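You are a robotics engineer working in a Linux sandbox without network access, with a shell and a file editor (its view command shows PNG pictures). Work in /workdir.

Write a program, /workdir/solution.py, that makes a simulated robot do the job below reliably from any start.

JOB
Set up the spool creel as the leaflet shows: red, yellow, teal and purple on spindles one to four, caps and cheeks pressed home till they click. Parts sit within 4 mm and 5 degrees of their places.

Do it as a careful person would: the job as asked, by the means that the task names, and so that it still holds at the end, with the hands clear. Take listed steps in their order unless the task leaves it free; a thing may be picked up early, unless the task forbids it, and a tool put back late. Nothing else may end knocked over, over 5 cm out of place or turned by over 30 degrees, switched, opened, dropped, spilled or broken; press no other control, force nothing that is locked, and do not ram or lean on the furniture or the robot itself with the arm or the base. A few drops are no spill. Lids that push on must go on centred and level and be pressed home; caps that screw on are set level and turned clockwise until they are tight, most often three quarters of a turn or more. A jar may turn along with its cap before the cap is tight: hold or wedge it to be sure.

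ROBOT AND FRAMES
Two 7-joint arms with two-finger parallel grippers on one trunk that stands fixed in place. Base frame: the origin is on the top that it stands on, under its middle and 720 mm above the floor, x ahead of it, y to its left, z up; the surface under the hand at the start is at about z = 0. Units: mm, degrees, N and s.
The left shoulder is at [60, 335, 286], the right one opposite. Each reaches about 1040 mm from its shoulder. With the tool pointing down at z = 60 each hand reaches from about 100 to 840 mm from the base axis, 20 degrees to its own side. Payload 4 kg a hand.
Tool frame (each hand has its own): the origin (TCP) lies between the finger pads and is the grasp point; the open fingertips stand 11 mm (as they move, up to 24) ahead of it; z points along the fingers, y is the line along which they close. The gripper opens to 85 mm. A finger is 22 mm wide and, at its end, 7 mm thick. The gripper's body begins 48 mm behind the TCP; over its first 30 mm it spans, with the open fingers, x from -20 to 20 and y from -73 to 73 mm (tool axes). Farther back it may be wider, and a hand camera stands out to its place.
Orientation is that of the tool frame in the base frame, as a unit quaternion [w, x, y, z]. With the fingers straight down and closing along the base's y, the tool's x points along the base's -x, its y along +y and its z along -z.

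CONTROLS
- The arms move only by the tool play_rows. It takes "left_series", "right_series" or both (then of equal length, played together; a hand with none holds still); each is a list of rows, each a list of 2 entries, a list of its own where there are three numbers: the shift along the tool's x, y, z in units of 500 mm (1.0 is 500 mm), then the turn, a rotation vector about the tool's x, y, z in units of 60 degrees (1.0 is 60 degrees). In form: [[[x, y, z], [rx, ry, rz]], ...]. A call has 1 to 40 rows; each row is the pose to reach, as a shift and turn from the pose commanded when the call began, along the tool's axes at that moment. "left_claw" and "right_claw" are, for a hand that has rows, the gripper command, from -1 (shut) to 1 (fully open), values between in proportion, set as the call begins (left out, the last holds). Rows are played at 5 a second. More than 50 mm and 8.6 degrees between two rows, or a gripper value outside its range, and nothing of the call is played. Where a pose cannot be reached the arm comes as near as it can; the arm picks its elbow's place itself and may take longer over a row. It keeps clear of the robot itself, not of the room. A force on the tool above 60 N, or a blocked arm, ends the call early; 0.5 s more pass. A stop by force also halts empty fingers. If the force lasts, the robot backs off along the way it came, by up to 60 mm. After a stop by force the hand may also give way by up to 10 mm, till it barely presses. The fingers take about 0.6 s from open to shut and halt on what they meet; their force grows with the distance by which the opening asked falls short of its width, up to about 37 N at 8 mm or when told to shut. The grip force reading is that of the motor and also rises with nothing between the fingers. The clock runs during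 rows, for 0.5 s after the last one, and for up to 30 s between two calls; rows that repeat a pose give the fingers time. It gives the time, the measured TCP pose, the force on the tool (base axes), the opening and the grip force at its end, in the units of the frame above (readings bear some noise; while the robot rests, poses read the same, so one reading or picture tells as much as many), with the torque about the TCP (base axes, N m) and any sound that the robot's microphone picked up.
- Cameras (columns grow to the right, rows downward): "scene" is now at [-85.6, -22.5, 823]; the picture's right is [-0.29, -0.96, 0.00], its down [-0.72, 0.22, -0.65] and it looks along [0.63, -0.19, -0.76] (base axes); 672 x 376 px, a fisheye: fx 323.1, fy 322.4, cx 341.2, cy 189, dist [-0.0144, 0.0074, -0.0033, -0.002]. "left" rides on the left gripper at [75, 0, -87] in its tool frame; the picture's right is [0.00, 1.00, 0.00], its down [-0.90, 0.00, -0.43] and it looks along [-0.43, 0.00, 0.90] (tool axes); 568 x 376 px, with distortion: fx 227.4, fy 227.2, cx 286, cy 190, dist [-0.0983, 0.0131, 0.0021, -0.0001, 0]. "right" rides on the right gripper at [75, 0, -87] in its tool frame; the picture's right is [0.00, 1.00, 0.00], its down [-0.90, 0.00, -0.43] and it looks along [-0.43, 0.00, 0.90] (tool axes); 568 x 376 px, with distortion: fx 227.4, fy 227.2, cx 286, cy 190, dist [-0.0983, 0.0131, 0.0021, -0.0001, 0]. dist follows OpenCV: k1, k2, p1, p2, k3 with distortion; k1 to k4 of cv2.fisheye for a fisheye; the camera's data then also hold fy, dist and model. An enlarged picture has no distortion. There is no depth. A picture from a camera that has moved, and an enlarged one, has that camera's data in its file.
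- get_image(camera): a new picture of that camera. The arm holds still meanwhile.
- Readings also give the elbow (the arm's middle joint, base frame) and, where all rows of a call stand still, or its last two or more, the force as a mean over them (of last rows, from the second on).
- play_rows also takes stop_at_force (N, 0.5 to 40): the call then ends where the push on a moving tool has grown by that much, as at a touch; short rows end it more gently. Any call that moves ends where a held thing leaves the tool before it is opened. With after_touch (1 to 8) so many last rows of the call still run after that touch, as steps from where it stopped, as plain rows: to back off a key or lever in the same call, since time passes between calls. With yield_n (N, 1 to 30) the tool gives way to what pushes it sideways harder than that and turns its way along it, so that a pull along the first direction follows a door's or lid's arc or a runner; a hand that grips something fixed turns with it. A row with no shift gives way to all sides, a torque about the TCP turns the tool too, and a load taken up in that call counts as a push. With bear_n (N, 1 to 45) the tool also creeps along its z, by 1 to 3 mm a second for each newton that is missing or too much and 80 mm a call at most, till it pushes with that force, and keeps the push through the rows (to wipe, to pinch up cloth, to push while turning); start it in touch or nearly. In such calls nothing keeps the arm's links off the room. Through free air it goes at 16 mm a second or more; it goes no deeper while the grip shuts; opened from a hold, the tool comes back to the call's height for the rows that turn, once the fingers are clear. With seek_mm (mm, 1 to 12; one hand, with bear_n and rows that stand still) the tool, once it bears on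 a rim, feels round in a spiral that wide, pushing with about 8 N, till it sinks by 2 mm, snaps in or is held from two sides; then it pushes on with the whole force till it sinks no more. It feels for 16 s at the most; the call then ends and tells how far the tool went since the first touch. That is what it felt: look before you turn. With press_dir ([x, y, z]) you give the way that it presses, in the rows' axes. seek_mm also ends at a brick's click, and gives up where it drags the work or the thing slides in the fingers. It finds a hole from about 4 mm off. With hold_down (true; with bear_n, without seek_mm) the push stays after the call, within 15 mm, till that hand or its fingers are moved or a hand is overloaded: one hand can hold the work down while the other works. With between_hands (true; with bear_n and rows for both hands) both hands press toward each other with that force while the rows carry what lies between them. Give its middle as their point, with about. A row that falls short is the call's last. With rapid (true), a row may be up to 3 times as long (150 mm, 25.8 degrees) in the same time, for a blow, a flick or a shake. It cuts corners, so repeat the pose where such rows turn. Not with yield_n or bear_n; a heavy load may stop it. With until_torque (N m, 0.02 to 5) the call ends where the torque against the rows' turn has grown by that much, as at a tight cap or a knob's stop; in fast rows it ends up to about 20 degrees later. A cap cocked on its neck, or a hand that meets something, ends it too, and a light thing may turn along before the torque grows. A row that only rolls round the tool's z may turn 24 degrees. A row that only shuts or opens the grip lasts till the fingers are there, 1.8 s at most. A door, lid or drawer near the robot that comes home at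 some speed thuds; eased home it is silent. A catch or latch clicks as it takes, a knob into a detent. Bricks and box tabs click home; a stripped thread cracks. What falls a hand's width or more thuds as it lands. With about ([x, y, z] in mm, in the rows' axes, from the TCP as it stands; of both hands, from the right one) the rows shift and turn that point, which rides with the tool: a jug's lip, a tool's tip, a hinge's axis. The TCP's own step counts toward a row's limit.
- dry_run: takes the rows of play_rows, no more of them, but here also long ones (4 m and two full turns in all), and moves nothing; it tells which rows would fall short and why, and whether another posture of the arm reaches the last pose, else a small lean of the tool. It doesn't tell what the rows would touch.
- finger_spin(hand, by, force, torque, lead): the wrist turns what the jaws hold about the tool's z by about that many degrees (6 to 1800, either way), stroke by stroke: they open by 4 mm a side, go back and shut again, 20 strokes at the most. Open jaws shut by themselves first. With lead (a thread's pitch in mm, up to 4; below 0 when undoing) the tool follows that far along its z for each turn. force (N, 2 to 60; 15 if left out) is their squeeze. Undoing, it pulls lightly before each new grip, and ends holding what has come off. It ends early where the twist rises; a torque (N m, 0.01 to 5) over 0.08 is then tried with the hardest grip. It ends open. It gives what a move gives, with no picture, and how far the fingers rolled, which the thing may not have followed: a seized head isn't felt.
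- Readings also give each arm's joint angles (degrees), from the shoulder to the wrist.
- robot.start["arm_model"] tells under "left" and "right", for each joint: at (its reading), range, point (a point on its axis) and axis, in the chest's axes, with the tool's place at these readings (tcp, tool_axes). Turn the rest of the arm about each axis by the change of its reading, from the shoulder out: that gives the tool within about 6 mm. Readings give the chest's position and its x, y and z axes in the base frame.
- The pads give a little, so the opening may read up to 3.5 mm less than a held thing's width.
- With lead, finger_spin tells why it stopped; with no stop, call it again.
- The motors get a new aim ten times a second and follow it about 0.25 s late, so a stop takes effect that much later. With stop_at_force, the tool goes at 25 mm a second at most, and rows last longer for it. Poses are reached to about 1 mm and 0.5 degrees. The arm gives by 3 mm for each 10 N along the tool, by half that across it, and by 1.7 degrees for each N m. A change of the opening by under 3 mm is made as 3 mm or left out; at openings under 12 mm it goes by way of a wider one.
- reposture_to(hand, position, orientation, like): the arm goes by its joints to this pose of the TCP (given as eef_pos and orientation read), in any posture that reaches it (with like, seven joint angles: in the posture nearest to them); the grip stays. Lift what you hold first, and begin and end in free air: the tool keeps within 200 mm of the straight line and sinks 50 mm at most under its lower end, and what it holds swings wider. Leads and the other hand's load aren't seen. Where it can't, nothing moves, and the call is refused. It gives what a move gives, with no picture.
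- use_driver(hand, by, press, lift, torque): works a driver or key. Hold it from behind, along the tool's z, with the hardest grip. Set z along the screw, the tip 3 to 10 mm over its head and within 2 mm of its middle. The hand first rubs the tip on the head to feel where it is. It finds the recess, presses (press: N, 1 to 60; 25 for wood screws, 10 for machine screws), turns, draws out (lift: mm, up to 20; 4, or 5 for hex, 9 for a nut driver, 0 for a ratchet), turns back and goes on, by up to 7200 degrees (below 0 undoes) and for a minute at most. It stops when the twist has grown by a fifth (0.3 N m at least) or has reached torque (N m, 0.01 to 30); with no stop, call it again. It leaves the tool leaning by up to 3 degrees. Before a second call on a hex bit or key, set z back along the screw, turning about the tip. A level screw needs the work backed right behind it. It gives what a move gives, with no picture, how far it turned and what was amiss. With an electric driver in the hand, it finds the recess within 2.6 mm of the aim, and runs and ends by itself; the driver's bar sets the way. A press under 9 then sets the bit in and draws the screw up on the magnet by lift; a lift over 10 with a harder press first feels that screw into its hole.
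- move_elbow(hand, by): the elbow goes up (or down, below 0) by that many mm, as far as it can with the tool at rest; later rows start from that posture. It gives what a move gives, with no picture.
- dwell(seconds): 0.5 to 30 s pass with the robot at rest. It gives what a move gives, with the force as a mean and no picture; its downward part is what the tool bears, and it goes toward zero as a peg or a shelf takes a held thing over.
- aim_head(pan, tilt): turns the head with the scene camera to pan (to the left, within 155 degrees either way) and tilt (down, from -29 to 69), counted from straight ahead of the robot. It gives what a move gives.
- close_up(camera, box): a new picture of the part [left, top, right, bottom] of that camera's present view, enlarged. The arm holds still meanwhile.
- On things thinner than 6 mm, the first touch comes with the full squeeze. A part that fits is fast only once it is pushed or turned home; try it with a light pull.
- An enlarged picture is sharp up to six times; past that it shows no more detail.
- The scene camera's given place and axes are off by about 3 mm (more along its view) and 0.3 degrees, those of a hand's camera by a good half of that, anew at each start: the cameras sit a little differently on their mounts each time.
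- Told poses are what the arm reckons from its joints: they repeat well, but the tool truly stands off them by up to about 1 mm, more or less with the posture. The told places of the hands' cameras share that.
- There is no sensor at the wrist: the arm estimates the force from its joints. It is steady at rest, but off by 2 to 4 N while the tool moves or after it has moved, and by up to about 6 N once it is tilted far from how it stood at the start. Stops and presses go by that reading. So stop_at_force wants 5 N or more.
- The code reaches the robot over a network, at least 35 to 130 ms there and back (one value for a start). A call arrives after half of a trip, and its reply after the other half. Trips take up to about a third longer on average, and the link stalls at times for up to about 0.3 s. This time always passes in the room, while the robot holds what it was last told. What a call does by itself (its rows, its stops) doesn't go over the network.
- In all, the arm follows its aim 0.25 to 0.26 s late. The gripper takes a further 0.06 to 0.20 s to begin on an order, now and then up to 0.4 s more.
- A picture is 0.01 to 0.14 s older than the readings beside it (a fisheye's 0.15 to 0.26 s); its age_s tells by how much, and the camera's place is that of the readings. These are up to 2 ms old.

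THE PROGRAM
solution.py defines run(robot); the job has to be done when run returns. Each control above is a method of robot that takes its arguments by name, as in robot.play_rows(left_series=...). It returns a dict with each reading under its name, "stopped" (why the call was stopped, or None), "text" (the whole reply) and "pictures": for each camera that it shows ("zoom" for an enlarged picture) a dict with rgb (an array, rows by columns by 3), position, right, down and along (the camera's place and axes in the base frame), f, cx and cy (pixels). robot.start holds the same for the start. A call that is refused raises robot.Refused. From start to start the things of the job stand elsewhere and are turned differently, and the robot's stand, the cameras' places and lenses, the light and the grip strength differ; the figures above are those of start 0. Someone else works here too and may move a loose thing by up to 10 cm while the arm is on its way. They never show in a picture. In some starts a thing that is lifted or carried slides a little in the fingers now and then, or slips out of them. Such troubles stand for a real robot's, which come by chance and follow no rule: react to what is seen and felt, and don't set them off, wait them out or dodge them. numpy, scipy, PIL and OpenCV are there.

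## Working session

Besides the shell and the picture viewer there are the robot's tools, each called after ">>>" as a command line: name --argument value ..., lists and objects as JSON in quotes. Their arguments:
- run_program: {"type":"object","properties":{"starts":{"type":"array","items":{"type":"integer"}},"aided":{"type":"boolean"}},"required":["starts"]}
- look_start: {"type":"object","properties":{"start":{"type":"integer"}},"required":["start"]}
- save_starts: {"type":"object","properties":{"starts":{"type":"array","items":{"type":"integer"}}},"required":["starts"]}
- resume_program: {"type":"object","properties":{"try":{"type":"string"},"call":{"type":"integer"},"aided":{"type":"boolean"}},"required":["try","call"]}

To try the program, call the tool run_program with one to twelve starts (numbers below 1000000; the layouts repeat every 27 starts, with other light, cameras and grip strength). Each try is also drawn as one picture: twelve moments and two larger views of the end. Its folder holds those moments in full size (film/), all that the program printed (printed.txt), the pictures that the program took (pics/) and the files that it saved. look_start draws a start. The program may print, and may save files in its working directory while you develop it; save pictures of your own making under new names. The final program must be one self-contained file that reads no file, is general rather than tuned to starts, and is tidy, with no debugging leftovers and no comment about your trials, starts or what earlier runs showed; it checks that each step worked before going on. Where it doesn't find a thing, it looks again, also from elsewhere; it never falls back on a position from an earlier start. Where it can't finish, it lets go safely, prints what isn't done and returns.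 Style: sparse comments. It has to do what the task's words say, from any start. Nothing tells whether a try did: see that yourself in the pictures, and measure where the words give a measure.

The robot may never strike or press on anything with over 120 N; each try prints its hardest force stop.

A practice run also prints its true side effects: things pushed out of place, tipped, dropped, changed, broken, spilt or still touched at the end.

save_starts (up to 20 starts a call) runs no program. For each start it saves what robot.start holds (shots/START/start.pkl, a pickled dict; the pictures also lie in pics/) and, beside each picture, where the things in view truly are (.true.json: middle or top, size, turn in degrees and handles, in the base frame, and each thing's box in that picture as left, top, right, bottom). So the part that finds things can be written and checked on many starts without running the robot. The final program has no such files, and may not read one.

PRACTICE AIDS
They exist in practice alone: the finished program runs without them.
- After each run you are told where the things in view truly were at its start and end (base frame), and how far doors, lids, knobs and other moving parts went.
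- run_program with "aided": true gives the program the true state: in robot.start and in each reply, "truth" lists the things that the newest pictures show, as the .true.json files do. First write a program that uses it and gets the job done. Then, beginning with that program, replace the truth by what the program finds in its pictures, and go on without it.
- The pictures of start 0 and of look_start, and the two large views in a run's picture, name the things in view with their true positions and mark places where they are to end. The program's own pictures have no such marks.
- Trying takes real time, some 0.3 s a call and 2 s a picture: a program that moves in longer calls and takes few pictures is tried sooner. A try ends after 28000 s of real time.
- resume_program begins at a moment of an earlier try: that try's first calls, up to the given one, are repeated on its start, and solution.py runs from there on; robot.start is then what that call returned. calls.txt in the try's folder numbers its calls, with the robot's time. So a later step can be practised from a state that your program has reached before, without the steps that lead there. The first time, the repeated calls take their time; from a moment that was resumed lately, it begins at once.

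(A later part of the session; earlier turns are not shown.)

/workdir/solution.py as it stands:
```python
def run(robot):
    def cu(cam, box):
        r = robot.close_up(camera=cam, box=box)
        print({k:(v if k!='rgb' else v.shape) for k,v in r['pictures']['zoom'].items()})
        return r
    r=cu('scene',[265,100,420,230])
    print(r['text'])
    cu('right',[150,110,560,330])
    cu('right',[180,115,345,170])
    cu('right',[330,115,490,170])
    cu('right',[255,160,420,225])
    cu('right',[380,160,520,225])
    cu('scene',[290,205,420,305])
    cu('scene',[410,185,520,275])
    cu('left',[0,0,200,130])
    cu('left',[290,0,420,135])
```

View /workdir/runs/003_start0/pics/001_zoom.png

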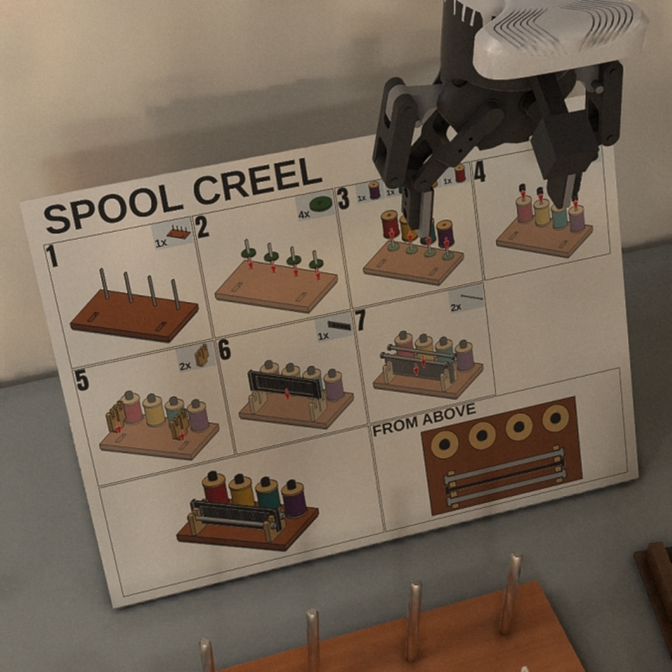

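View /workdir/runs/003_start0/film.png

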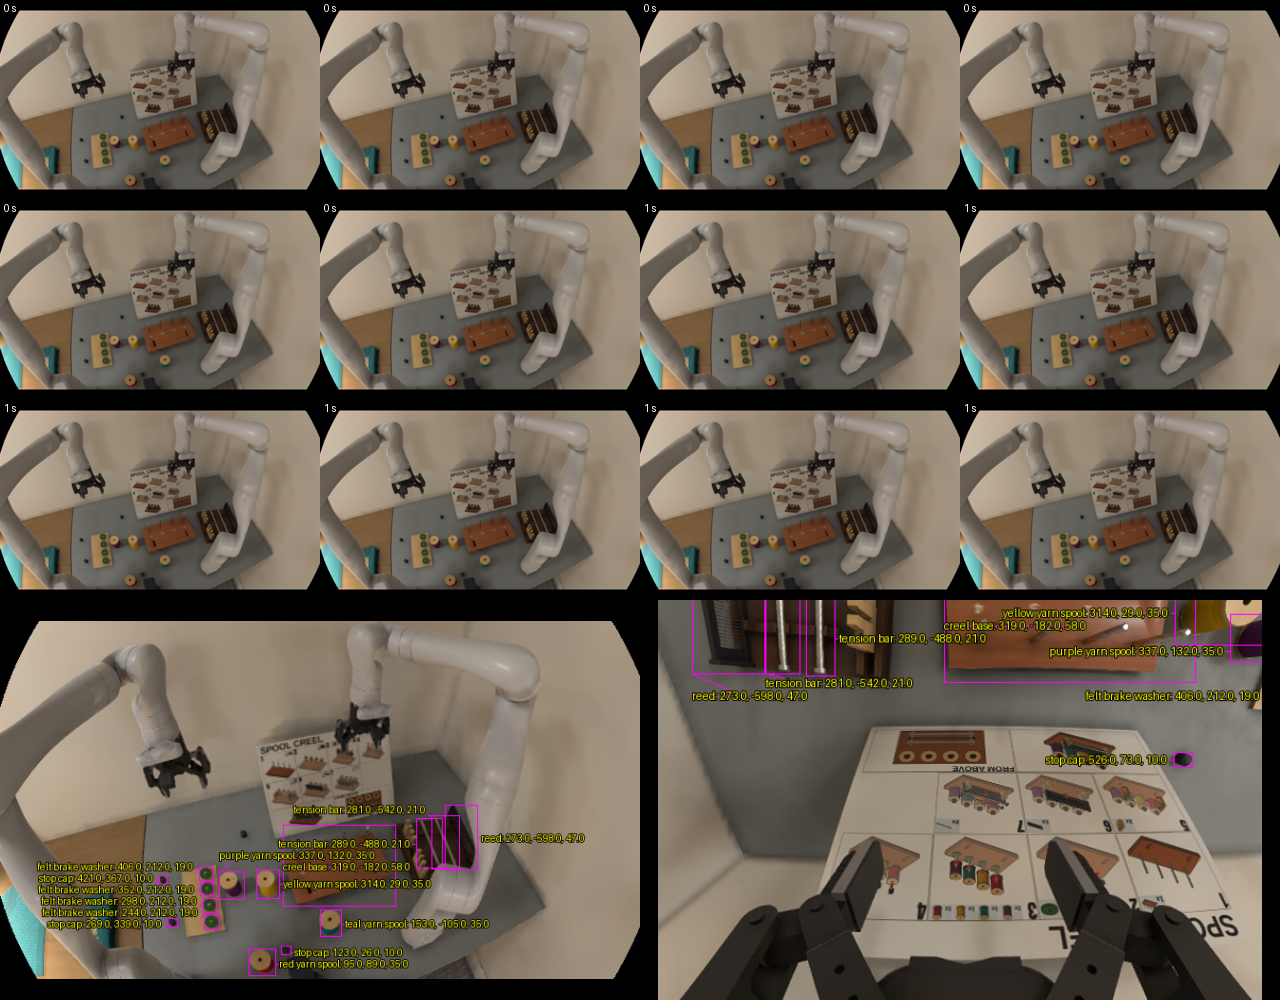

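View /workdir/runs/003_start0/pics/007_zoom.png

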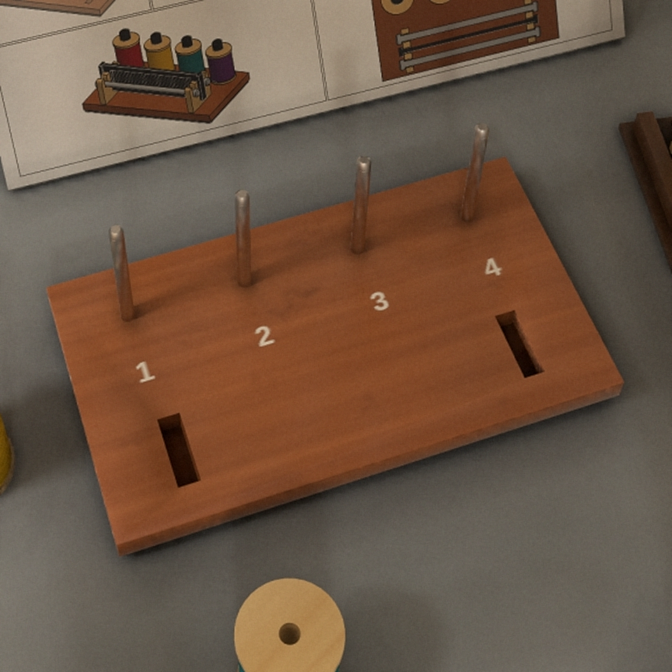

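View /workdir/runs/003_start0/pics/008_zoom.png

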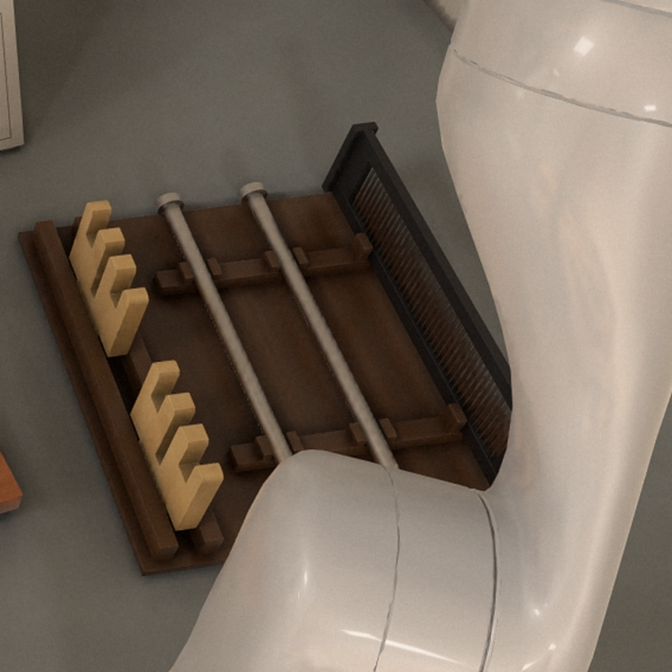

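```bash
cd /workdir; python3 - <<'E'
import json,glob,pickle,numpy as np,cv2
ims=[]
for s in range(20):
    d={}
    for c in ['scene','left','right']:
        t=json.load(open(f'shots/{s}/pics/000_{c}.true.json'))
        for x in t['things']:
            d[(x['name'],tuple(x['centre']))]=x
    g=lambda n:[ (int(x['centre'][0]),int(x['centre'][1]))+((int(x['yaw']),) if n in('creel','reed') else ()) for k,x in sorted(d.items()) if n in x['name']]
    st=pickle.load(open(f'shots/{s}/start.pkl','rb'))
    print(s,len(d),'B',g('creel'),'R',g('reed'),'W',g('washer')[0],'S',g('spool'),'C',g('cap'), set(x['name'] for x in d.values() if not any(k in x['name'] for k in ['creel','reed','washer','spool','cap','bar'])) or '', set(tuple(x['size']) for x in d.values() if 'creel' in x['name']))
    ims.append(st['pictures']['scene']['rgb'])
m=np.vstack([np.hstack([im[60:,80:600] for im in ims[i*3:i*3+3]]) for i in range(4)])
cv2.imwrite('pics/m1.png',m[...,::-1])
E
```

```text
0 16 B [(319, -182, -89)] R [(273, -598, -9)] W (244, 212) S [(337, 132), (95, 89), (153, -105), (314, 29)] C [(123, 26), (269, 339), (421, 367), (526, 73)]  {(290.0, 160.0, 116.0)}
1 16 B [(247, -164, 98)] R [(326, -597, 3)] W (248, 219) S [(428, 61), (125, 65), (510, 88), (254, 63)] C [(109, 254), (173, 151), (389, 369), (477, 226)]  {(290.0, 160.0, 116.0)}
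2 16 B [(178, -84, -89)] R [(290, -501, -5)] W (244, 312) S [(171, 372), (328, 12), (174, 209), (392, 145)] C [(243, 430), (257, 245), (340, 425), (482, 331)]  {(290.0, 160.0, 116.0)}
3 16 B [(338, 94, -90)] R [(297, -345, 14)] W (244, 462) S [(262, 611), (179, 242), (171, 117), (264, 338)] C [(338, 300), (362, 609), (369, 369), (586, 420)]  {(290.0, 160.0, 116.0)}
4 16 B [(329, -173, -85)] R [(308, -589, -4)] W (244, 212) S [(504, 365), (40, 141), (408, 73), (139, 10)] C [(292, 42), (311, 117), (607, 150), (610, 96)]  {(290.0, 160.0, 116.0)}
5 16 B [(203, -133, -96)] R [(263, -577, 4)] W (244, 212) S [(112, 243), (287, 355), (364, -87), (98, 95)] C [(157, 161), (179, 70), (294, 137), (306, 66)]  {(290.0, 160.0, 116.0)}
6 16 B [(352, 47, -89)] R [(253, -374, -13)] W (244, 412) S [(311, 312), (80, 229), (271, 582), (167, 235)] C [(125, 106), (180, 355), (202, 521), (455, 310)]  {(290.0, 160.0, 116.0)}
7 16 B [(288, -72, -75)] R [(301, -478, 17)] W (200, 326) S [(371, 206), (397, 132), (494, 195), (91, 202)] C [(230, 201), (244, 394), (273, 139)] {'slotted cheek'} {(290.0, 160.0, 116.0)}
8 16 B [(330, -175, -99)] R [(271, -596, 2)] W (244, 212) S [(444, 41), (162, -164), (316, 125), (69, 151)] C [(134, 225), (453, 313), (457, 137), (584, 125)]  {(290.0, 160.0, 116.0)}
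9 16 B [(342, -174, -82)] R [(235, -578, -12)] W (244, 212) S [(240, 37), (112, 208), (454, 109), (314, 130)] C [(200, 121), (280, 377), (387, 64), (553, 259)]  {(290.0, 160.0, 116.0)}
10 16 B [(332, -171, -88)] R [(306, -598, 1)] W (308, 192) S [(173, 42), (175, -60), (262, 368), (136, 192)] C [(209, 105), (310, 88), (313, 39), (356, 61)]  {(290.0, 160.0, 116.0)}
11 16 B [(233, 11, -5)] R [(318, -435, -4)] W (162, 326) S [(427, 257), (571, 144), (443, 459), (243, -177)] C [(86, 149), (185, 202), (290, 195), (588, 271)]  {(290.0, 160.0, 116.0)}
12 16 B [(331, 142, -87)] R [(309, -258, -7)] W (236, 513) S [(380, 405), (86, 201), (279, 391), (179, 187)] C [(154, 300), (369, 335), (477, 547), (514, 351)]  {(290.0, 160.0, 116.0)}
13 16 B [(272, -117, 9)] R [(331, -485, 24)] W (235, 303) S [(387, 93), (335, 202), (103, 219), (45, 87)] C [(301, 117), (403, 427), (493, 327), (618, 169)]  {(290.0, 160.0, 116.0)}
14 16 B [(353, 132, -86)] R [(327, -293, 22)] W (291, 523) S [(597, 388), (321, 340), (394, 663), (162, 42)] C [(123, 659)] {'leaflet', 'slotted cheek'} {(290.0, 160.0, 116.0)}
15 16 B [(290, -54, -90)] R [(300, -461, -3)] W (241, 313) S [(239, 149), (550, 160), (318, 197), (470, 124)] C [(131, 189), (173, 166), (401, 437)] {'slotted cheek'} {(290.0, 160.0, 116.0)}
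16 16 B [(260, -102, -169)] R [(306, -478, 19)] W (307, 316) S [(360, 491), (297, 153), (97, 137), (444, 223)] C [(261, 70), (364, 92), (408, 78)] {'slotted cheek'} {(290.0, 160.0, 116.0)}
17 16 B [(203, 21, -87)] R [(303, -400, 2)] W (186, 422) S [(390, 30), (355, 230), (432, 316), (224, 264)] C [(29, 196), (360, 317), (369, 373), (462, 551)] {'slotted cheek'} {(290.0, 160.0, 116.0)}
18 16 B [(269, 176, -93)] R [(233, -203, -4)] W (245, 528) S [(37, 232), (46, 713), (491, 388), (256, 421)] C [(305, 665), (372, 553), (404, 448), (564, 610)] {'leaflet', 'slotted cheek'} {(290.0, 160.0, 116.0)}
19 16 B [(227, -40, 0)] R [(326, -374, 3)] W (239, 410) S [(261, 294), (341, 122), (378, 275), (174, 318)] C [(188, 94), (465, 552), (493, 507)] {'slotted cheek'} {(290.0, 160.0, 116.0)}
```

View /workdir/pics/m1.png

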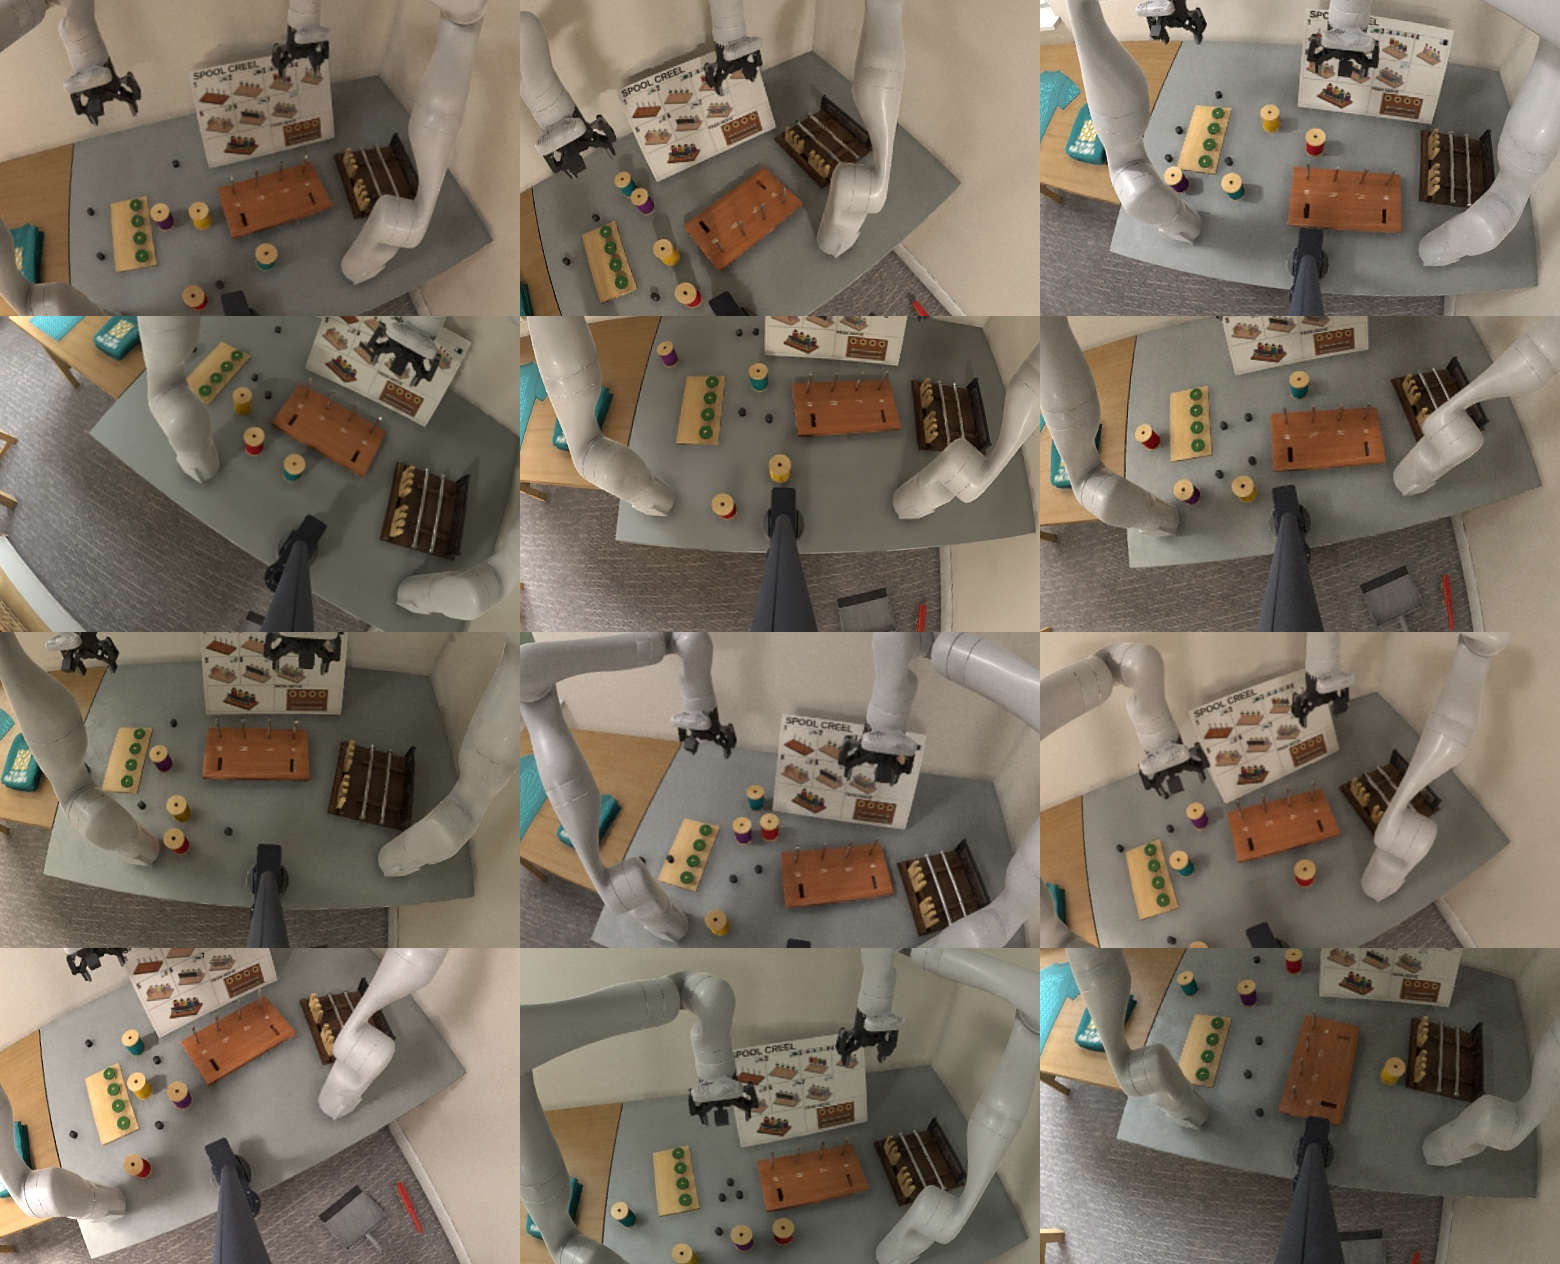

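```bash
cd /workdir; python3 - <<'E'
import json
for s in (7,14,15,16,17,18,19):
    seen=set()
    for c in ['scene','left','right']:
        t=json.load(open(f'shots/{s}/pics/000_{c}.true.json'))
        for x in t['things']:
            if ('cheek' in x['name'] or 'leaflet' in x['name'] or s==14 and ('reed' in x['name'] or 'bar' in x['name'])) and tuple(x['centre']) not in seen:
                seen.add(tuple(x['centre'])); print(s,c,{k:v for k,v in x.items() if k!='box'})
E
mkdir -p dev; cat > dev/base.py <<'E'
import numpy as np, cv2, pickle
from scipy.spatial.transform import Rotation as Rot
def rz(a): return Rot.from_euler('z',a,degrees=True).as_matrix()
def ry(a): return Rot.from_euler('y',a,degrees=True).as_matrix()
def rx(a): return Rot.from_euler('x',a,degrees=True).as_matrix()
def down(yaw,tilt=0): return rz(yaw)@np.diag([-1.,1,-1])@ry(tilt)
class Bot:
    def __init__(s,robot):
        s.r=robot; s.last=robot.start
    def call(s,name,**k):
        o=getattr(s.r,name)(**k)
        if 'left_eef_pos' in o: s.last=o
        return o
    def pose(s,h):
        q=s.last[h+'_orientation']
        return np.array(s.last[h+'_eef_pos'],float),Rot.from_quat([q[1],q[2],q[3],q[0]]).as_matrix()
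    def go(s,h,*way,claw=None,step=40,turn=7.5,hold=1,**k):
        p0,R0=s.pose(h); p,R=p0,R0; poses=[]
        for q,Q in way:
            q=np.array(q,float); Q=R if Q is None else Q
            rv=Rot.from_matrix(R.T@Q).as_rotvec()
            n=max(1,int(np.ceil(max(np.linalg.norm(q-p)/step,np.degrees(np.linalg.norm(rv))/turn))))
            poses+=[(p+(q-p)*i/n,R@Rot.from_rotvec(rv*i/n).as_matrix()) for i in range(1,n+1)]
            p,R=q,Q
        poses+=[poses[-1]]*hold
        while poses:
            part,poses=poses[:40],poses[40:]
            rows=[[(R0.T@(q-p0)/500).tolist(),(np.degrees(Rot.from_matrix(R0.T@Q).as_rotvec())/60).tolist()] for q,Q in part]
            a={h+'_series':rows}
            if claw is not None: a[h+'_claw']=claw
            o=s.call('play_rows',**a,**k)
            if o['stopped']: print('STOP',o['stopped']); break
            p0,R0=part[-1]
        return o
    def zoom(s,cam,box=None):
        return s.r.close_up(camera=cam,box=box)['pictures']['zoom']
E
cat dev/base.py > solution.py; cat >> solution.py <<'E'
def run(robot):
    b=Bot(robot)
    o=b.go('right',([400,-480,330],down(0)))
    print(o['text']); print(list(o), list(o['pictures']))
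    for box in ([268,135,345,200],[335,115,415,180],[275,165,360,225],[345,160,420,225]):
        b.zoom('scene',box)
    o=b.go('right',([290,-500,250],down(0,-10)))
    o=robot.get_image(camera='right')
    print(o['text'])
    o=b.go('right',([290,-430,160],down(0,-10)))
    o=robot.get_image(camera='right')
    o=b.go('right',([300,-420,130],down(-90,-30)))
    o=robot.get_image(camera='right')
    b.zoom('right',[150,60,420,240])
    print(o['text'])
E
```

```text
7 scene {'name': 'slotted cheek', 'centre': [186.0, -324.0, 43.0], 'size': [12.0, 72.0, 73.0], 'yaw': -73.0, 'tilt': 0, 'foot_top_z': [6.0, 79.0]}
14 scene {'name': 'tension bar', 'centre': [285.0, -190.0, 21.0], 'size': [17.0, 17.0, 231.0], 'yaw': -68.0, 'tilt': 90, 'foot_top_z': [11.0, 31.0]}
14 scene {'name': 'tension bar', 'centre': [306.0, -241.0, 21.0], 'size': [17.0, 17.0, 231.0], 'yaw': -68.0, 'tilt': 90, 'foot_top_z': [11.0, 31.0]}
14 scene {'name': 'reed', 'centre': [327.0, -293.0, 47.0], 'size': [227.0, 15.0, 62.0], 'yaw': 22.0, 'tilt': 0, 'foot_top_z': [16.0, 78.0]}
14 scene {'name': 'slotted cheek', 'centre': [199.0, -150.0, 43.0], 'size': [12.0, 72.0, 73.0], 'yaw': -68.0, 'tilt': 0, 'foot_top_z': [6.0, 79.0]}
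14 scene {'name': 'slotted cheek', 'centre': [301.0, -109.0, 43.0], 'size': [12.0, 72.0, 73.0], 'yaw': -68.0, 'tilt': 0, 'foot_top_z': [6.0, 79.0]}
14 scene {'name': 'leaflet', 'centre': [592.0, 84.0, 133.0], 'size': [420.0, 193.0, 265.0], 'yaw': -95.0, 'tilt': 0, 'foot_top_z': [0.0, 265.0]}
15 scene {'name': 'slotted cheek', 'centre': [245.0, -278.0, 43.0], 'size': [12.0, 72.0, 73.0], 'yaw': -93.0, 'tilt': 0, 'foot_top_z': [6.0, 79.0]}
16 scene {'name': 'slotted cheek', 'centre': [186.0, -329.0, 43.0], 'size': [12.0, 72.0, 73.0], 'yaw': -71.0, 'tilt': 0, 'foot_top_z': [6.0, 79.0]}
17 scene {'name': 'slotted cheek', 'centre': [230.0, -223.0, 43.0], 'size': [12.0, 72.0, 73.0], 'yaw': -88.0, 'tilt': 0, 'foot_top_z': [6.0, 79.0]}
18 scene {'name': 'slotted cheek', 'centre': [181.0, -19.0, 43.0], 'size': [12.0, 72.0, 73.0], 'yaw': -94.0, 'tilt': 0, 'foot_top_z': [6.0, 79.0]}
18 scene {'name': 'slotted cheek', 'centre': [291.0, -26.0, 43.0], 'size': [12.0, 72.0, 73.0], 'yaw': -94.0, 'tilt': 0, 'foot_top_z': [6.0, 79.0]}
18 scene {'name': 'leaflet', 'centre': [531.0, 108.0, 133.0], 'size': [420.0, 193.0, 265.0], 'yaw': -82.0, 'tilt': 0, 'foot_top_z': [0.0, 265.0]}
19 scene {'name': 'slotted cheek', 'centre': [252.0, -198.0, 43.0], 'size': [12.0, 72.0, 73.0], 'yaw': -87.0, 'tilt': 0, 'foot_top_z': [6.0, 79.0]}
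```

>>> run_program --starts '[0]' --aided true

```text
start 0: the program ran to its end; ended at 9 s after 12 calls; force stops 0; side effects: none; picture: runs/004_start0/film.png
truly, at the start (base frame, mm): creel base middle [319.0, -182.0, 58.0], turned -89.0 degrees; felt brake washer middle [244.0, 212.0, 19.0], turned -90.0 degrees; red yarn spool middle [95.0, 89.0, 35.0], turned -173.0 degrees; felt brake washer middle [298.0, 212.0, 19.0], turned -90.0 degrees; yellow yarn spool middle [314.0, 29.0, 35.0], turned -17.0 degrees; felt brake washer middle [352.0, 212.0, 19.0], turned -90.0 degrees; teal yarn spool middle [153.0, -105.0, 35.0], turned 117.0 degrees; felt brake washer middle [406.0, 212.0, 19.0], turned -90.0 degrees; purple yarn spool middle [337.0, 132.0, 35.0], turned 86.0 degrees; tension bar middle [289.0, -488.0, 21.0], turned -99.0 degrees; tension bar middle [281.0, -542.0, 21.0], turned -99.0 degrees; reed middle [273.0, -598.0, 47.0], turned -9.0 degrees; stop cap middle [421.0, 367.0, 10.0], turned -92.0 degrees; stop cap middle [123.0, 26.0, 10.0], turned 32.0 degrees; stop cap middle [526.0, 73.0, 10.0], turned 118.0 degrees; stop cap middle [269.0, 339.0, 10.0], turned -72.0 degrees
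truly, at the end (base frame, mm): creel base middle [319.0, -182.0, 58.0], turned -89.0 degrees; felt brake washer middle [244.0, 212.0, 19.0], turned -90.0 degrees; red yarn spool middle [95.0, 89.0, 35.0], turned -173.0 degrees; felt brake washer middle [298.0, 212.0, 19.0], turned -90.0 degrees; yellow yarn spool middle [314.0, 29.0, 35.0], turned -17.0 degrees; felt brake washer middle [352.0, 212.0, 19.0], turned -90.0 degrees; teal yarn spool middle [153.0, -105.0, 35.0], turned 117.0 degrees; felt brake washer middle [406.0, 212.0, 19.0], turned -90.0 degrees; purple yarn spool middle [337.0, 132.0, 35.0], turned 86.0 degrees; tension bar middle [289.0, -488.0, 21.0], turned -99.0 degrees; tension bar middle [281.0, -542.0, 21.0], turned -99.0 degrees; reed middle [273.0, -598.0, 47.0], turned -9.0 degrees; stop cap middle [421.0, 367.0, 10.0], turned -92.0 degrees; stop cap middle [123.0, 26.0, 10.0], turned 32.0 degrees; stop cap middle [526.0, 73.0, 10.0], turned 118.0 degrees; stop cap middle [269.0, 339.0, 10.0], turned -72.0 degrees
time_s: 2.0
left_eef_pos: [433.7, 153.3, 352.8]
left_orientation: [0.0, 0.0, 1.0, 0.0]
left_ft_force: [0.2, -0.2, 0.2]
left_ft_torque: [0.02, 0.04, -0.01]
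left_finger_gap: 85.2
left_grasp_force: 0.1
left_joint angles: [-0.7, 17.1, -35.9, 81.2, 10.0, 84.8, 145.1]
left_elbow: [180.1, 337.9, 689.0]
right_eef_pos: [399.7, -479.9, 329.8]
right_orientation: [0.001, 0.001, 1.0, 0.001]
right_ft_force: [-0.7, 0.5, 1.4]
right_ft_torque: [-0.06, -0.21, 0.1]
right_finger_gap: 85.2
right_grasp_force: 0.0
right_joint angles: [-78.5, 34.1, -91.4, 91.3, 34.0, 89.5, 166.6]
right_elbow: [94.1, -558.7, 638.0]
right joints allow a turn about the tool's z of: [360.0, -30.0]
chest position: [0.1, 0.1, 285.8]
chest axes: [[1.0, -0.0001, 0.0], [0.0001, 1.0, 0.0], [0.0, 0.0, 1.0]]
head pan, tilt: [-16.8, 49.2]
['stopped', 'text', 'time_s', 'left_eef_pos', 'left_orientation', 'left_ft_force', 'left_ft_torque', 'left_finger_gap', 'left_grasp_force', 'left_joint angles', 'left_elbow', 'right_eef_pos', 'right_orientation', 'right_ft_force', 'right_ft_torque', 'right_finger_gap', 'right_grasp_force', 'right_joint angles', 'right_elbow', "right joints allow a turn about the tool's z of", 'chest position', 'chest axes', 'head pan, tilt', 'truth', 'pictures'] []
taken
taken
```

```bash
cd /workdir; ls runs/004_start0/pics/*.png; cat > dev/mont.py <<'E'
import sys,cv2,numpy as np
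def mont(files,out,cols=2,scale=1.0):
    ims=[cv2.imread(f) if isinstance(f,str) else f for f in files]
    ims=[cv2.resize(i,None,fx=scale,fy=scale,interpolation=cv2.INTER_AREA if scale<1 else cv2.INTER_CUBIC) for i in ims]
    h=max(i.shape[0] for i in ims);w=max(i.shape[1] for i in ims)
    rows=(len(ims)+cols-1)//cols
    m=np.zeros((rows*h,cols*w,3),np.uint8)
    for k,i in enumerate(ims): m[k//cols*h:k//cols*h+i.shape[0],k%cols*w:k%cols*w+i.shape[1]]=i
    cv2.imwrite(out,m)
if __name__=='__main__': mont(sys.argv[4:],sys.argv[1],int(sys.argv[2]),float(sys.argv[3]))
E
cd runs/004_start0/pics; F=($(ls *.png | grep -v ^000)); python3 /workdir/dev/mont.py /workdir/pics/a.png 2 1 ${F[@]:0:4};  python3 /workdir/dev/mont.py /workdir/pics/b.png 2 1.2 ${F[@]:4:4}
```

```text
runs/004_start0/pics/000_left.png
runs/004_start0/pics/000_right.png
runs/004_start0/pics/000_scene.png
runs/004_start0/pics/002_zoom.png
runs/004_start0/pics/003_zoom.png
runs/004_start0/pics/004_zoom.png
runs/004_start0/pics/005_zoom.png
runs/004_start0/pics/007_right.png
runs/004_start0/pics/010_right.png
runs/004_start0/pics/012_right.png
runs/004_start0/pics/013_zoom.png
```

View /workdir/pics/a.png

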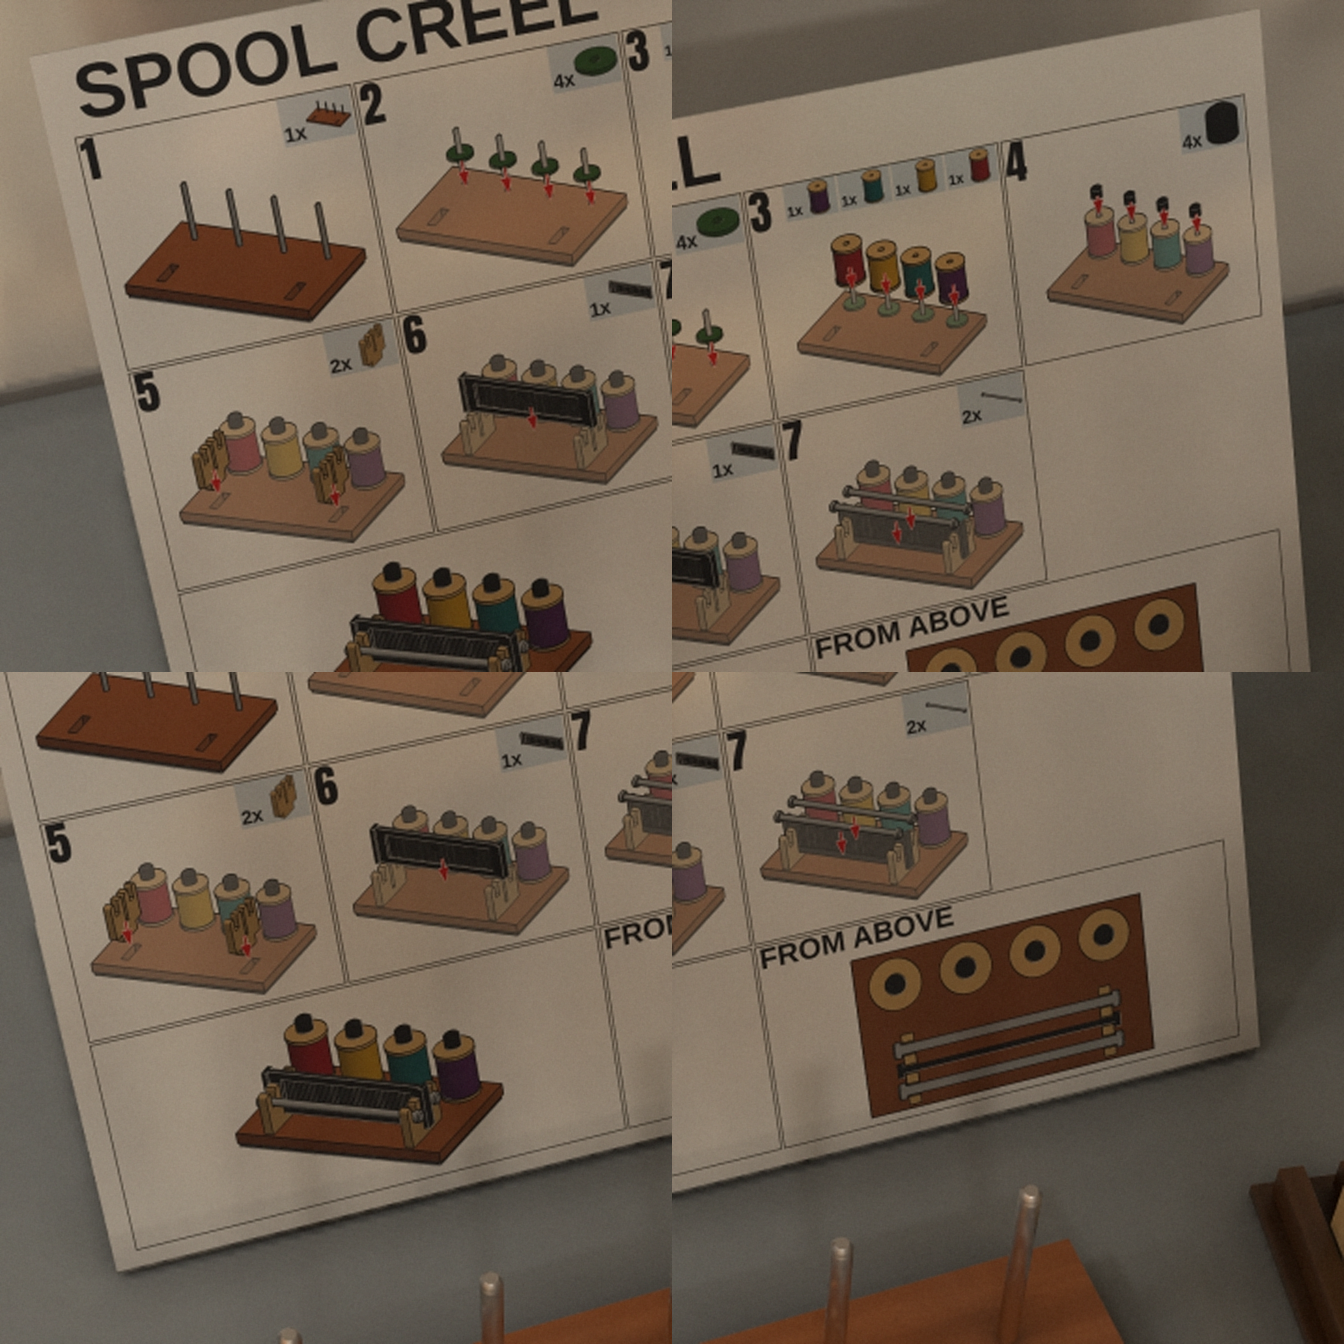

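View /workdir/pics/b.png

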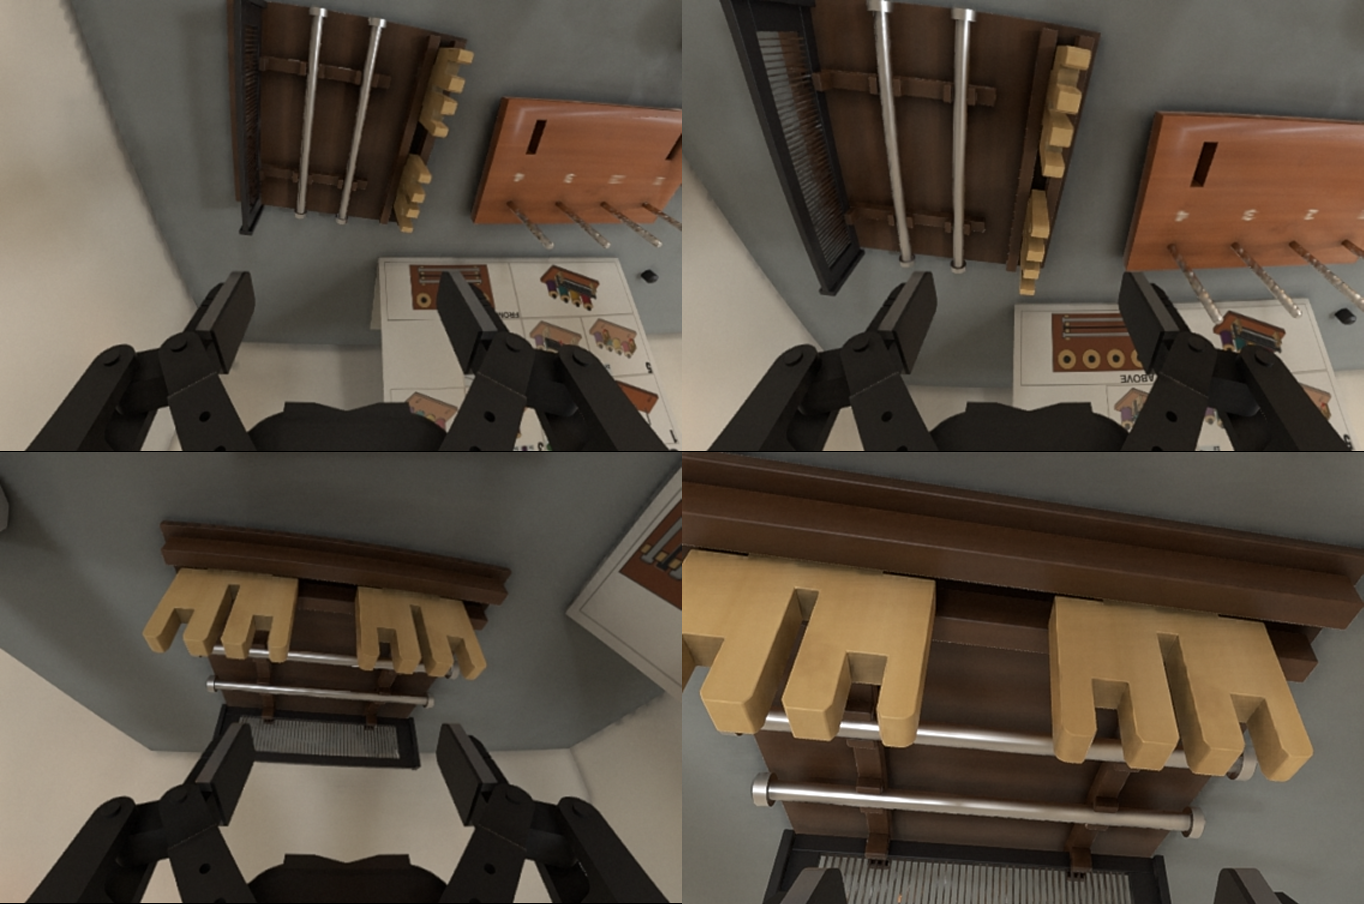

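```bash
cd /workdir; cat >> dev/base.py <<'E'
    def cam(s,h):
        p,R=s.pose(h)
        return p+R@np.array([75,0,-87.]), R@np.array([[0,1,0],[-.902,0,-.432],[-.432,0,.902]]).T
    def shot(s,h,pt,half,name):
        c,C=s.cam(h); v=C.T@(np.array(pt,float)-c); u=np.array([286,190])+227*v[:2]/v[2]
        w=max(47,227*half/v[2]); hh=w*376/568
        box=[int(max(0,u[0]-w)),int(max(0,u[1]-hh)),int(min(568,u[0]+w)),int(min(376,u[1]+hh))]
        z=s.zoom(h,box); pickle.dump(z,open(name+'.pkl','wb')); return z
    def look(s,h,pt,dist,yaw,elev):
        # camera at dist from pt, seeing it 12 deg above the picture's middle; elev: degrees from straight down
        d=rz(yaw)@np.array([np.sin(np.radians(elev)),0,-np.cos(np.radians(elev))])
        R=down(yaw,25.6-12-elev)
        p=np.array(pt,float)-dist*d-R@np.array([75,0,-87.])
        return s.go(h,(p,R))
E
cat dev/base.py > solution.py; cat >> solution.py <<'E'
def run(robot):
    b=Bot(robot)
    b.go('right',([400,-480,330],down(0)))
    for i,(h,pt,half,dist,yaw,elev) in enumerate([
      ('left',[325,212,19],130,220,0,0),
      ('left',[298,212,19],40,170,0,0),
      ('left',[325,212,19],70,220,90,50),
      ('left',[325,212,19],70,230,-90,-35),
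      ('left',[269,339,10],25,170,0,0),
      ('left',[269,339,10],25,200,0,50),
      ('left',[314,29,70],45,170,0,0),
      ('left',[314,29,40],60,220,0,55),
      ('right',[319,-182,16],170,330,0,0),
      ('right',[283,-282,16],50,220,0,0),
      ('right',[369,-217,116],20,170,0,0),
      ('right',[369,-217,106],20,200,0,55),
      ('right',[340,-182,50],170,300,0,55),
      ('right',[285,-510,20],190,330,-9,0),
      ('right',[273,-598,47],140,230,-99,55),
      ('right',[380,-613,47],50,220,-9,-10),
      ('right',[380,-613,47],50,220,-99,45),
      ('right',[350,-435,60],60,200,-9,0),
      ('right',[400,-505,21],30,200,-9,0),
      ('right',[290,-426,50],120,220,81,55),
      ('right',[285,-510,20],150,260,-9,50),
      ]):
        b.look(h,pt,dist,yaw,elev)
        b.shot(h,pt,half,'g%02d'%i)
        if i==7: b.go('left',([400,200,330],down(0)))
        print(i,b.last[h+'_joint angles'],b.last[h+'_eef_pos'])
E
```

```text
(no output)
```

>>> run_program --starts '[0]'

```text
start 0: the program ran to its end; ended at 61 s after 44 calls; force stops 0; side effects: pressed on wallx+ with the arm or base; picture: runs/005_start0/film.png
truly, at the start (base frame, mm): creel base middle [319.0, -182.0, 58.0], turned -89.0 degrees; felt brake washer middle [244.0, 212.0, 19.0], turned -90.0 degrees; red yarn spool middle [95.0, 89.0, 35.0], turned -173.0 degrees; felt brake washer middle [298.0, 212.0, 19.0], turned -90.0 degrees; yellow yarn spool middle [314.0, 29.0, 35.0], turned -17.0 degrees; felt brake washer middle [352.0, 212.0, 19.0], turned -90.0 degrees; teal yarn spool middle [153.0, -105.0, 35.0], turned 117.0 degrees; felt brake washer middle [406.0, 212.0, 19.0], turned -90.0 degrees; purple yarn spool middle [337.0, 132.0, 35.0], turned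 86.0 degrees; tension bar middle [289.0, -488.0, 21.0], turned -99.0 degrees; tension bar middle [281.0, -542.0, 21.0], turned -99.0 degrees; reed middle [273.0, -598.0, 47.0], turned -9.0 degrees; stop cap middle [421.0, 367.0, 10.0], turned -92.0 degrees; stop cap middle [123.0, 26.0, 10.0], turned 32.0 degrees; stop cap middle [526.0, 73.0, 10.0], turned 118.0 degrees; stop cap middle [269.0, 339.0, 10.0], turned -72.0 degrees
truly, at the end (base frame, mm): creel base middle [319.0, -182.0, 58.0], turned -89.0 degrees; felt brake washer middle [244.0, 212.0, 19.0], turned -90.0 degrees; red yarn spool middle [95.0, 89.0, 35.0], turned -173.0 degrees; felt brake washer middle [298.0, 212.0, 19.0], turned -90.0 degrees; yellow yarn spool middle [314.0, 29.0, 35.0], turned -17.0 degrees; felt brake washer middle [352.0, 212.0, 19.0], turned -90.0 degrees; teal yarn spool middle [153.0, -105.0, 35.0], turned 117.0 degrees; felt brake washer middle [406.0, 212.0, 19.0], turned -90.0 degrees; purple yarn spool middle [337.0, 132.0, 35.0], turned 86.0 degrees; tension bar middle [289.0, -488.0, 21.0], turned -99.0 degrees; tension bar middle [281.0, -542.0, 21.0], turned -99.0 degrees; reed middle [273.0, -598.0, 47.0], turned -9.0 degrees; stop cap middle [421.0, 367.0, 10.0], turned -92.0 degrees; stop cap middle [123.0, 26.0, 10.0], turned 32.0 degrees; stop cap middle [526.0, 73.0, 10.0], turned 118.0 degrees; stop cap middle [269.0, 339.0, 10.0], turned -72.0 degrees
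0 [-6.5, 30.8, -32.7, 108.4, 12.4, 58.4, 148.1] [376.9, 212.6, 136.3]
1 [-4.2, 34.2, -31.1, 116.0, 15.5, 47.7, 144.2] [350.1, 211.5, 86.8]
2 [56.1, 36.1, 4.2, 104.4, 20.1, 71.0, 25.9] [325.9, 154.8, 135.1]
3 [37.9, 60.8, -40.8, 86.4, 43.3, 99.1, 175.8] [325.8, 95.8, 94.2]
4 [-28.0, 32.5, -35.4, 125.1, 24.7, 44.1, 154.6] [321.8, 339.5, 78.1]
5 [-50.8, 27.2, -63.3, 144.8, 56.8, 30.3, 119.3] [288.8, 338.7, 90.6]
6 [4.9, 49.7, -60.4, 92.5, 32.4, 70.0, 108.7] [366.1, 29.4, 138.4]
7 [-21.7, 12.9, -52.4, 92.8, 10.3, 79.0, 148.2] [400.1, 200.1, 330.5]
8 [-23.3, 36.6, -72.3, 97.0, 24.8, 82.1, 126.0] [370.5, -182.7, 243.1]
9 [-37.8, 41.0, -68.8, 118.0, 35.0, 63.8, 129.8] [335.3, -281.6, 133.1]
10 [-24.3, 44.1, -66.6, 96.1, 31.8, 77.7, 130.1] [421.9, -217.5, 184.7]
11 [-77.8, 8.3, -123.7, 145.1, 65.9, 31.9, 79.9] [335.7, -217.6, 201.5]
12 [-65.0, 11.0, -115.6, 145.0, 67.8, 36.8, 75.4] [333.4, -216.8, 201.8]
13 [-77.0, 56.2, -100.2, 98.8, 47.2, 104.1, 143.5] [335.7, -517.5, 247.9]
14 [-36.9, 28.1, -50.7, 137.1, 65.3, 70.6, 17.8] [284.2, -524.7, 164.2]
15 [-56.5, 64.2, -66.5, 64.1, 52.4, 105.4, 170.9] [451.3, -624.3, 153.6]
16 [-48.1, 31.9, -49.5, 116.7, 62.8, 66.6, 42.9] [387.5, -567.2, 167.5]
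17 [-59.0, 53.6, -78.0, 101.3, 45.9, 84.4, 139.6] [401.2, -442.7, 157.2]
18 [-58.6, 61.3, -73.2, 89.6, 53.0, 87.0, 149.4] [452.1, -514.1, 119.3]
STOP stopped in row 7 (right hand): the arm was blocked (upper arm on something outside); the commanded pose is now the measured one
19 [-82.1, 77.9, -101.0, 109.8, 61.6, 86.7, 175.7] [381.3, -496.2, 122.6]
STOP stopped in row 4 (right hand): the arm was blocked (upper arm on something outside); the commanded pose is now the measured one
20 [-82.3, 77.7, -106.4, 124.1, 64.5, 78.6, 164.8] [364.3, -428.6, 128.8]
```

```bash
cd /workdir; ls runs/005_start0 | tr '\n' ' '; cat > dev/mg.py <<'E'
import pickle,sys,cv2
from mont import mont
d=sys.argv[1]; ims=[]
for n in sys.argv[5:]:
    i=pickle.load(open(f'{d}/{n}.pkl','rb'))['rgb'][...,::-1].copy(); cv2.putText(i,n,(5,20),0,.6,(0,255,255),1); ims.append(i)
mont(ims,sys.argv[2],int(sys.argv[3]),float(sys.argv[4]))
E
cd dev; python3 mg.py ../runs/005_start0 ../pics/a.png 3 1 g0{0..8}; python3 mg.py ../runs/005_start0 ../pics/b.png 3 1 g09 g1{0..8} g19 g20
```

```text
calls.txt film film.png g00.pkl g01.pkl g02.pkl g03.pkl g04.pkl g05.pkl g06.pkl g07.pkl g08.pkl g09.pkl g10.pkl g11.pkl g12.pkl g13.pkl g14.pkl g15.pkl g16.pkl g17.pkl g18.pkl g19.pkl g20.pkl pics printed.txt solution.py 
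```

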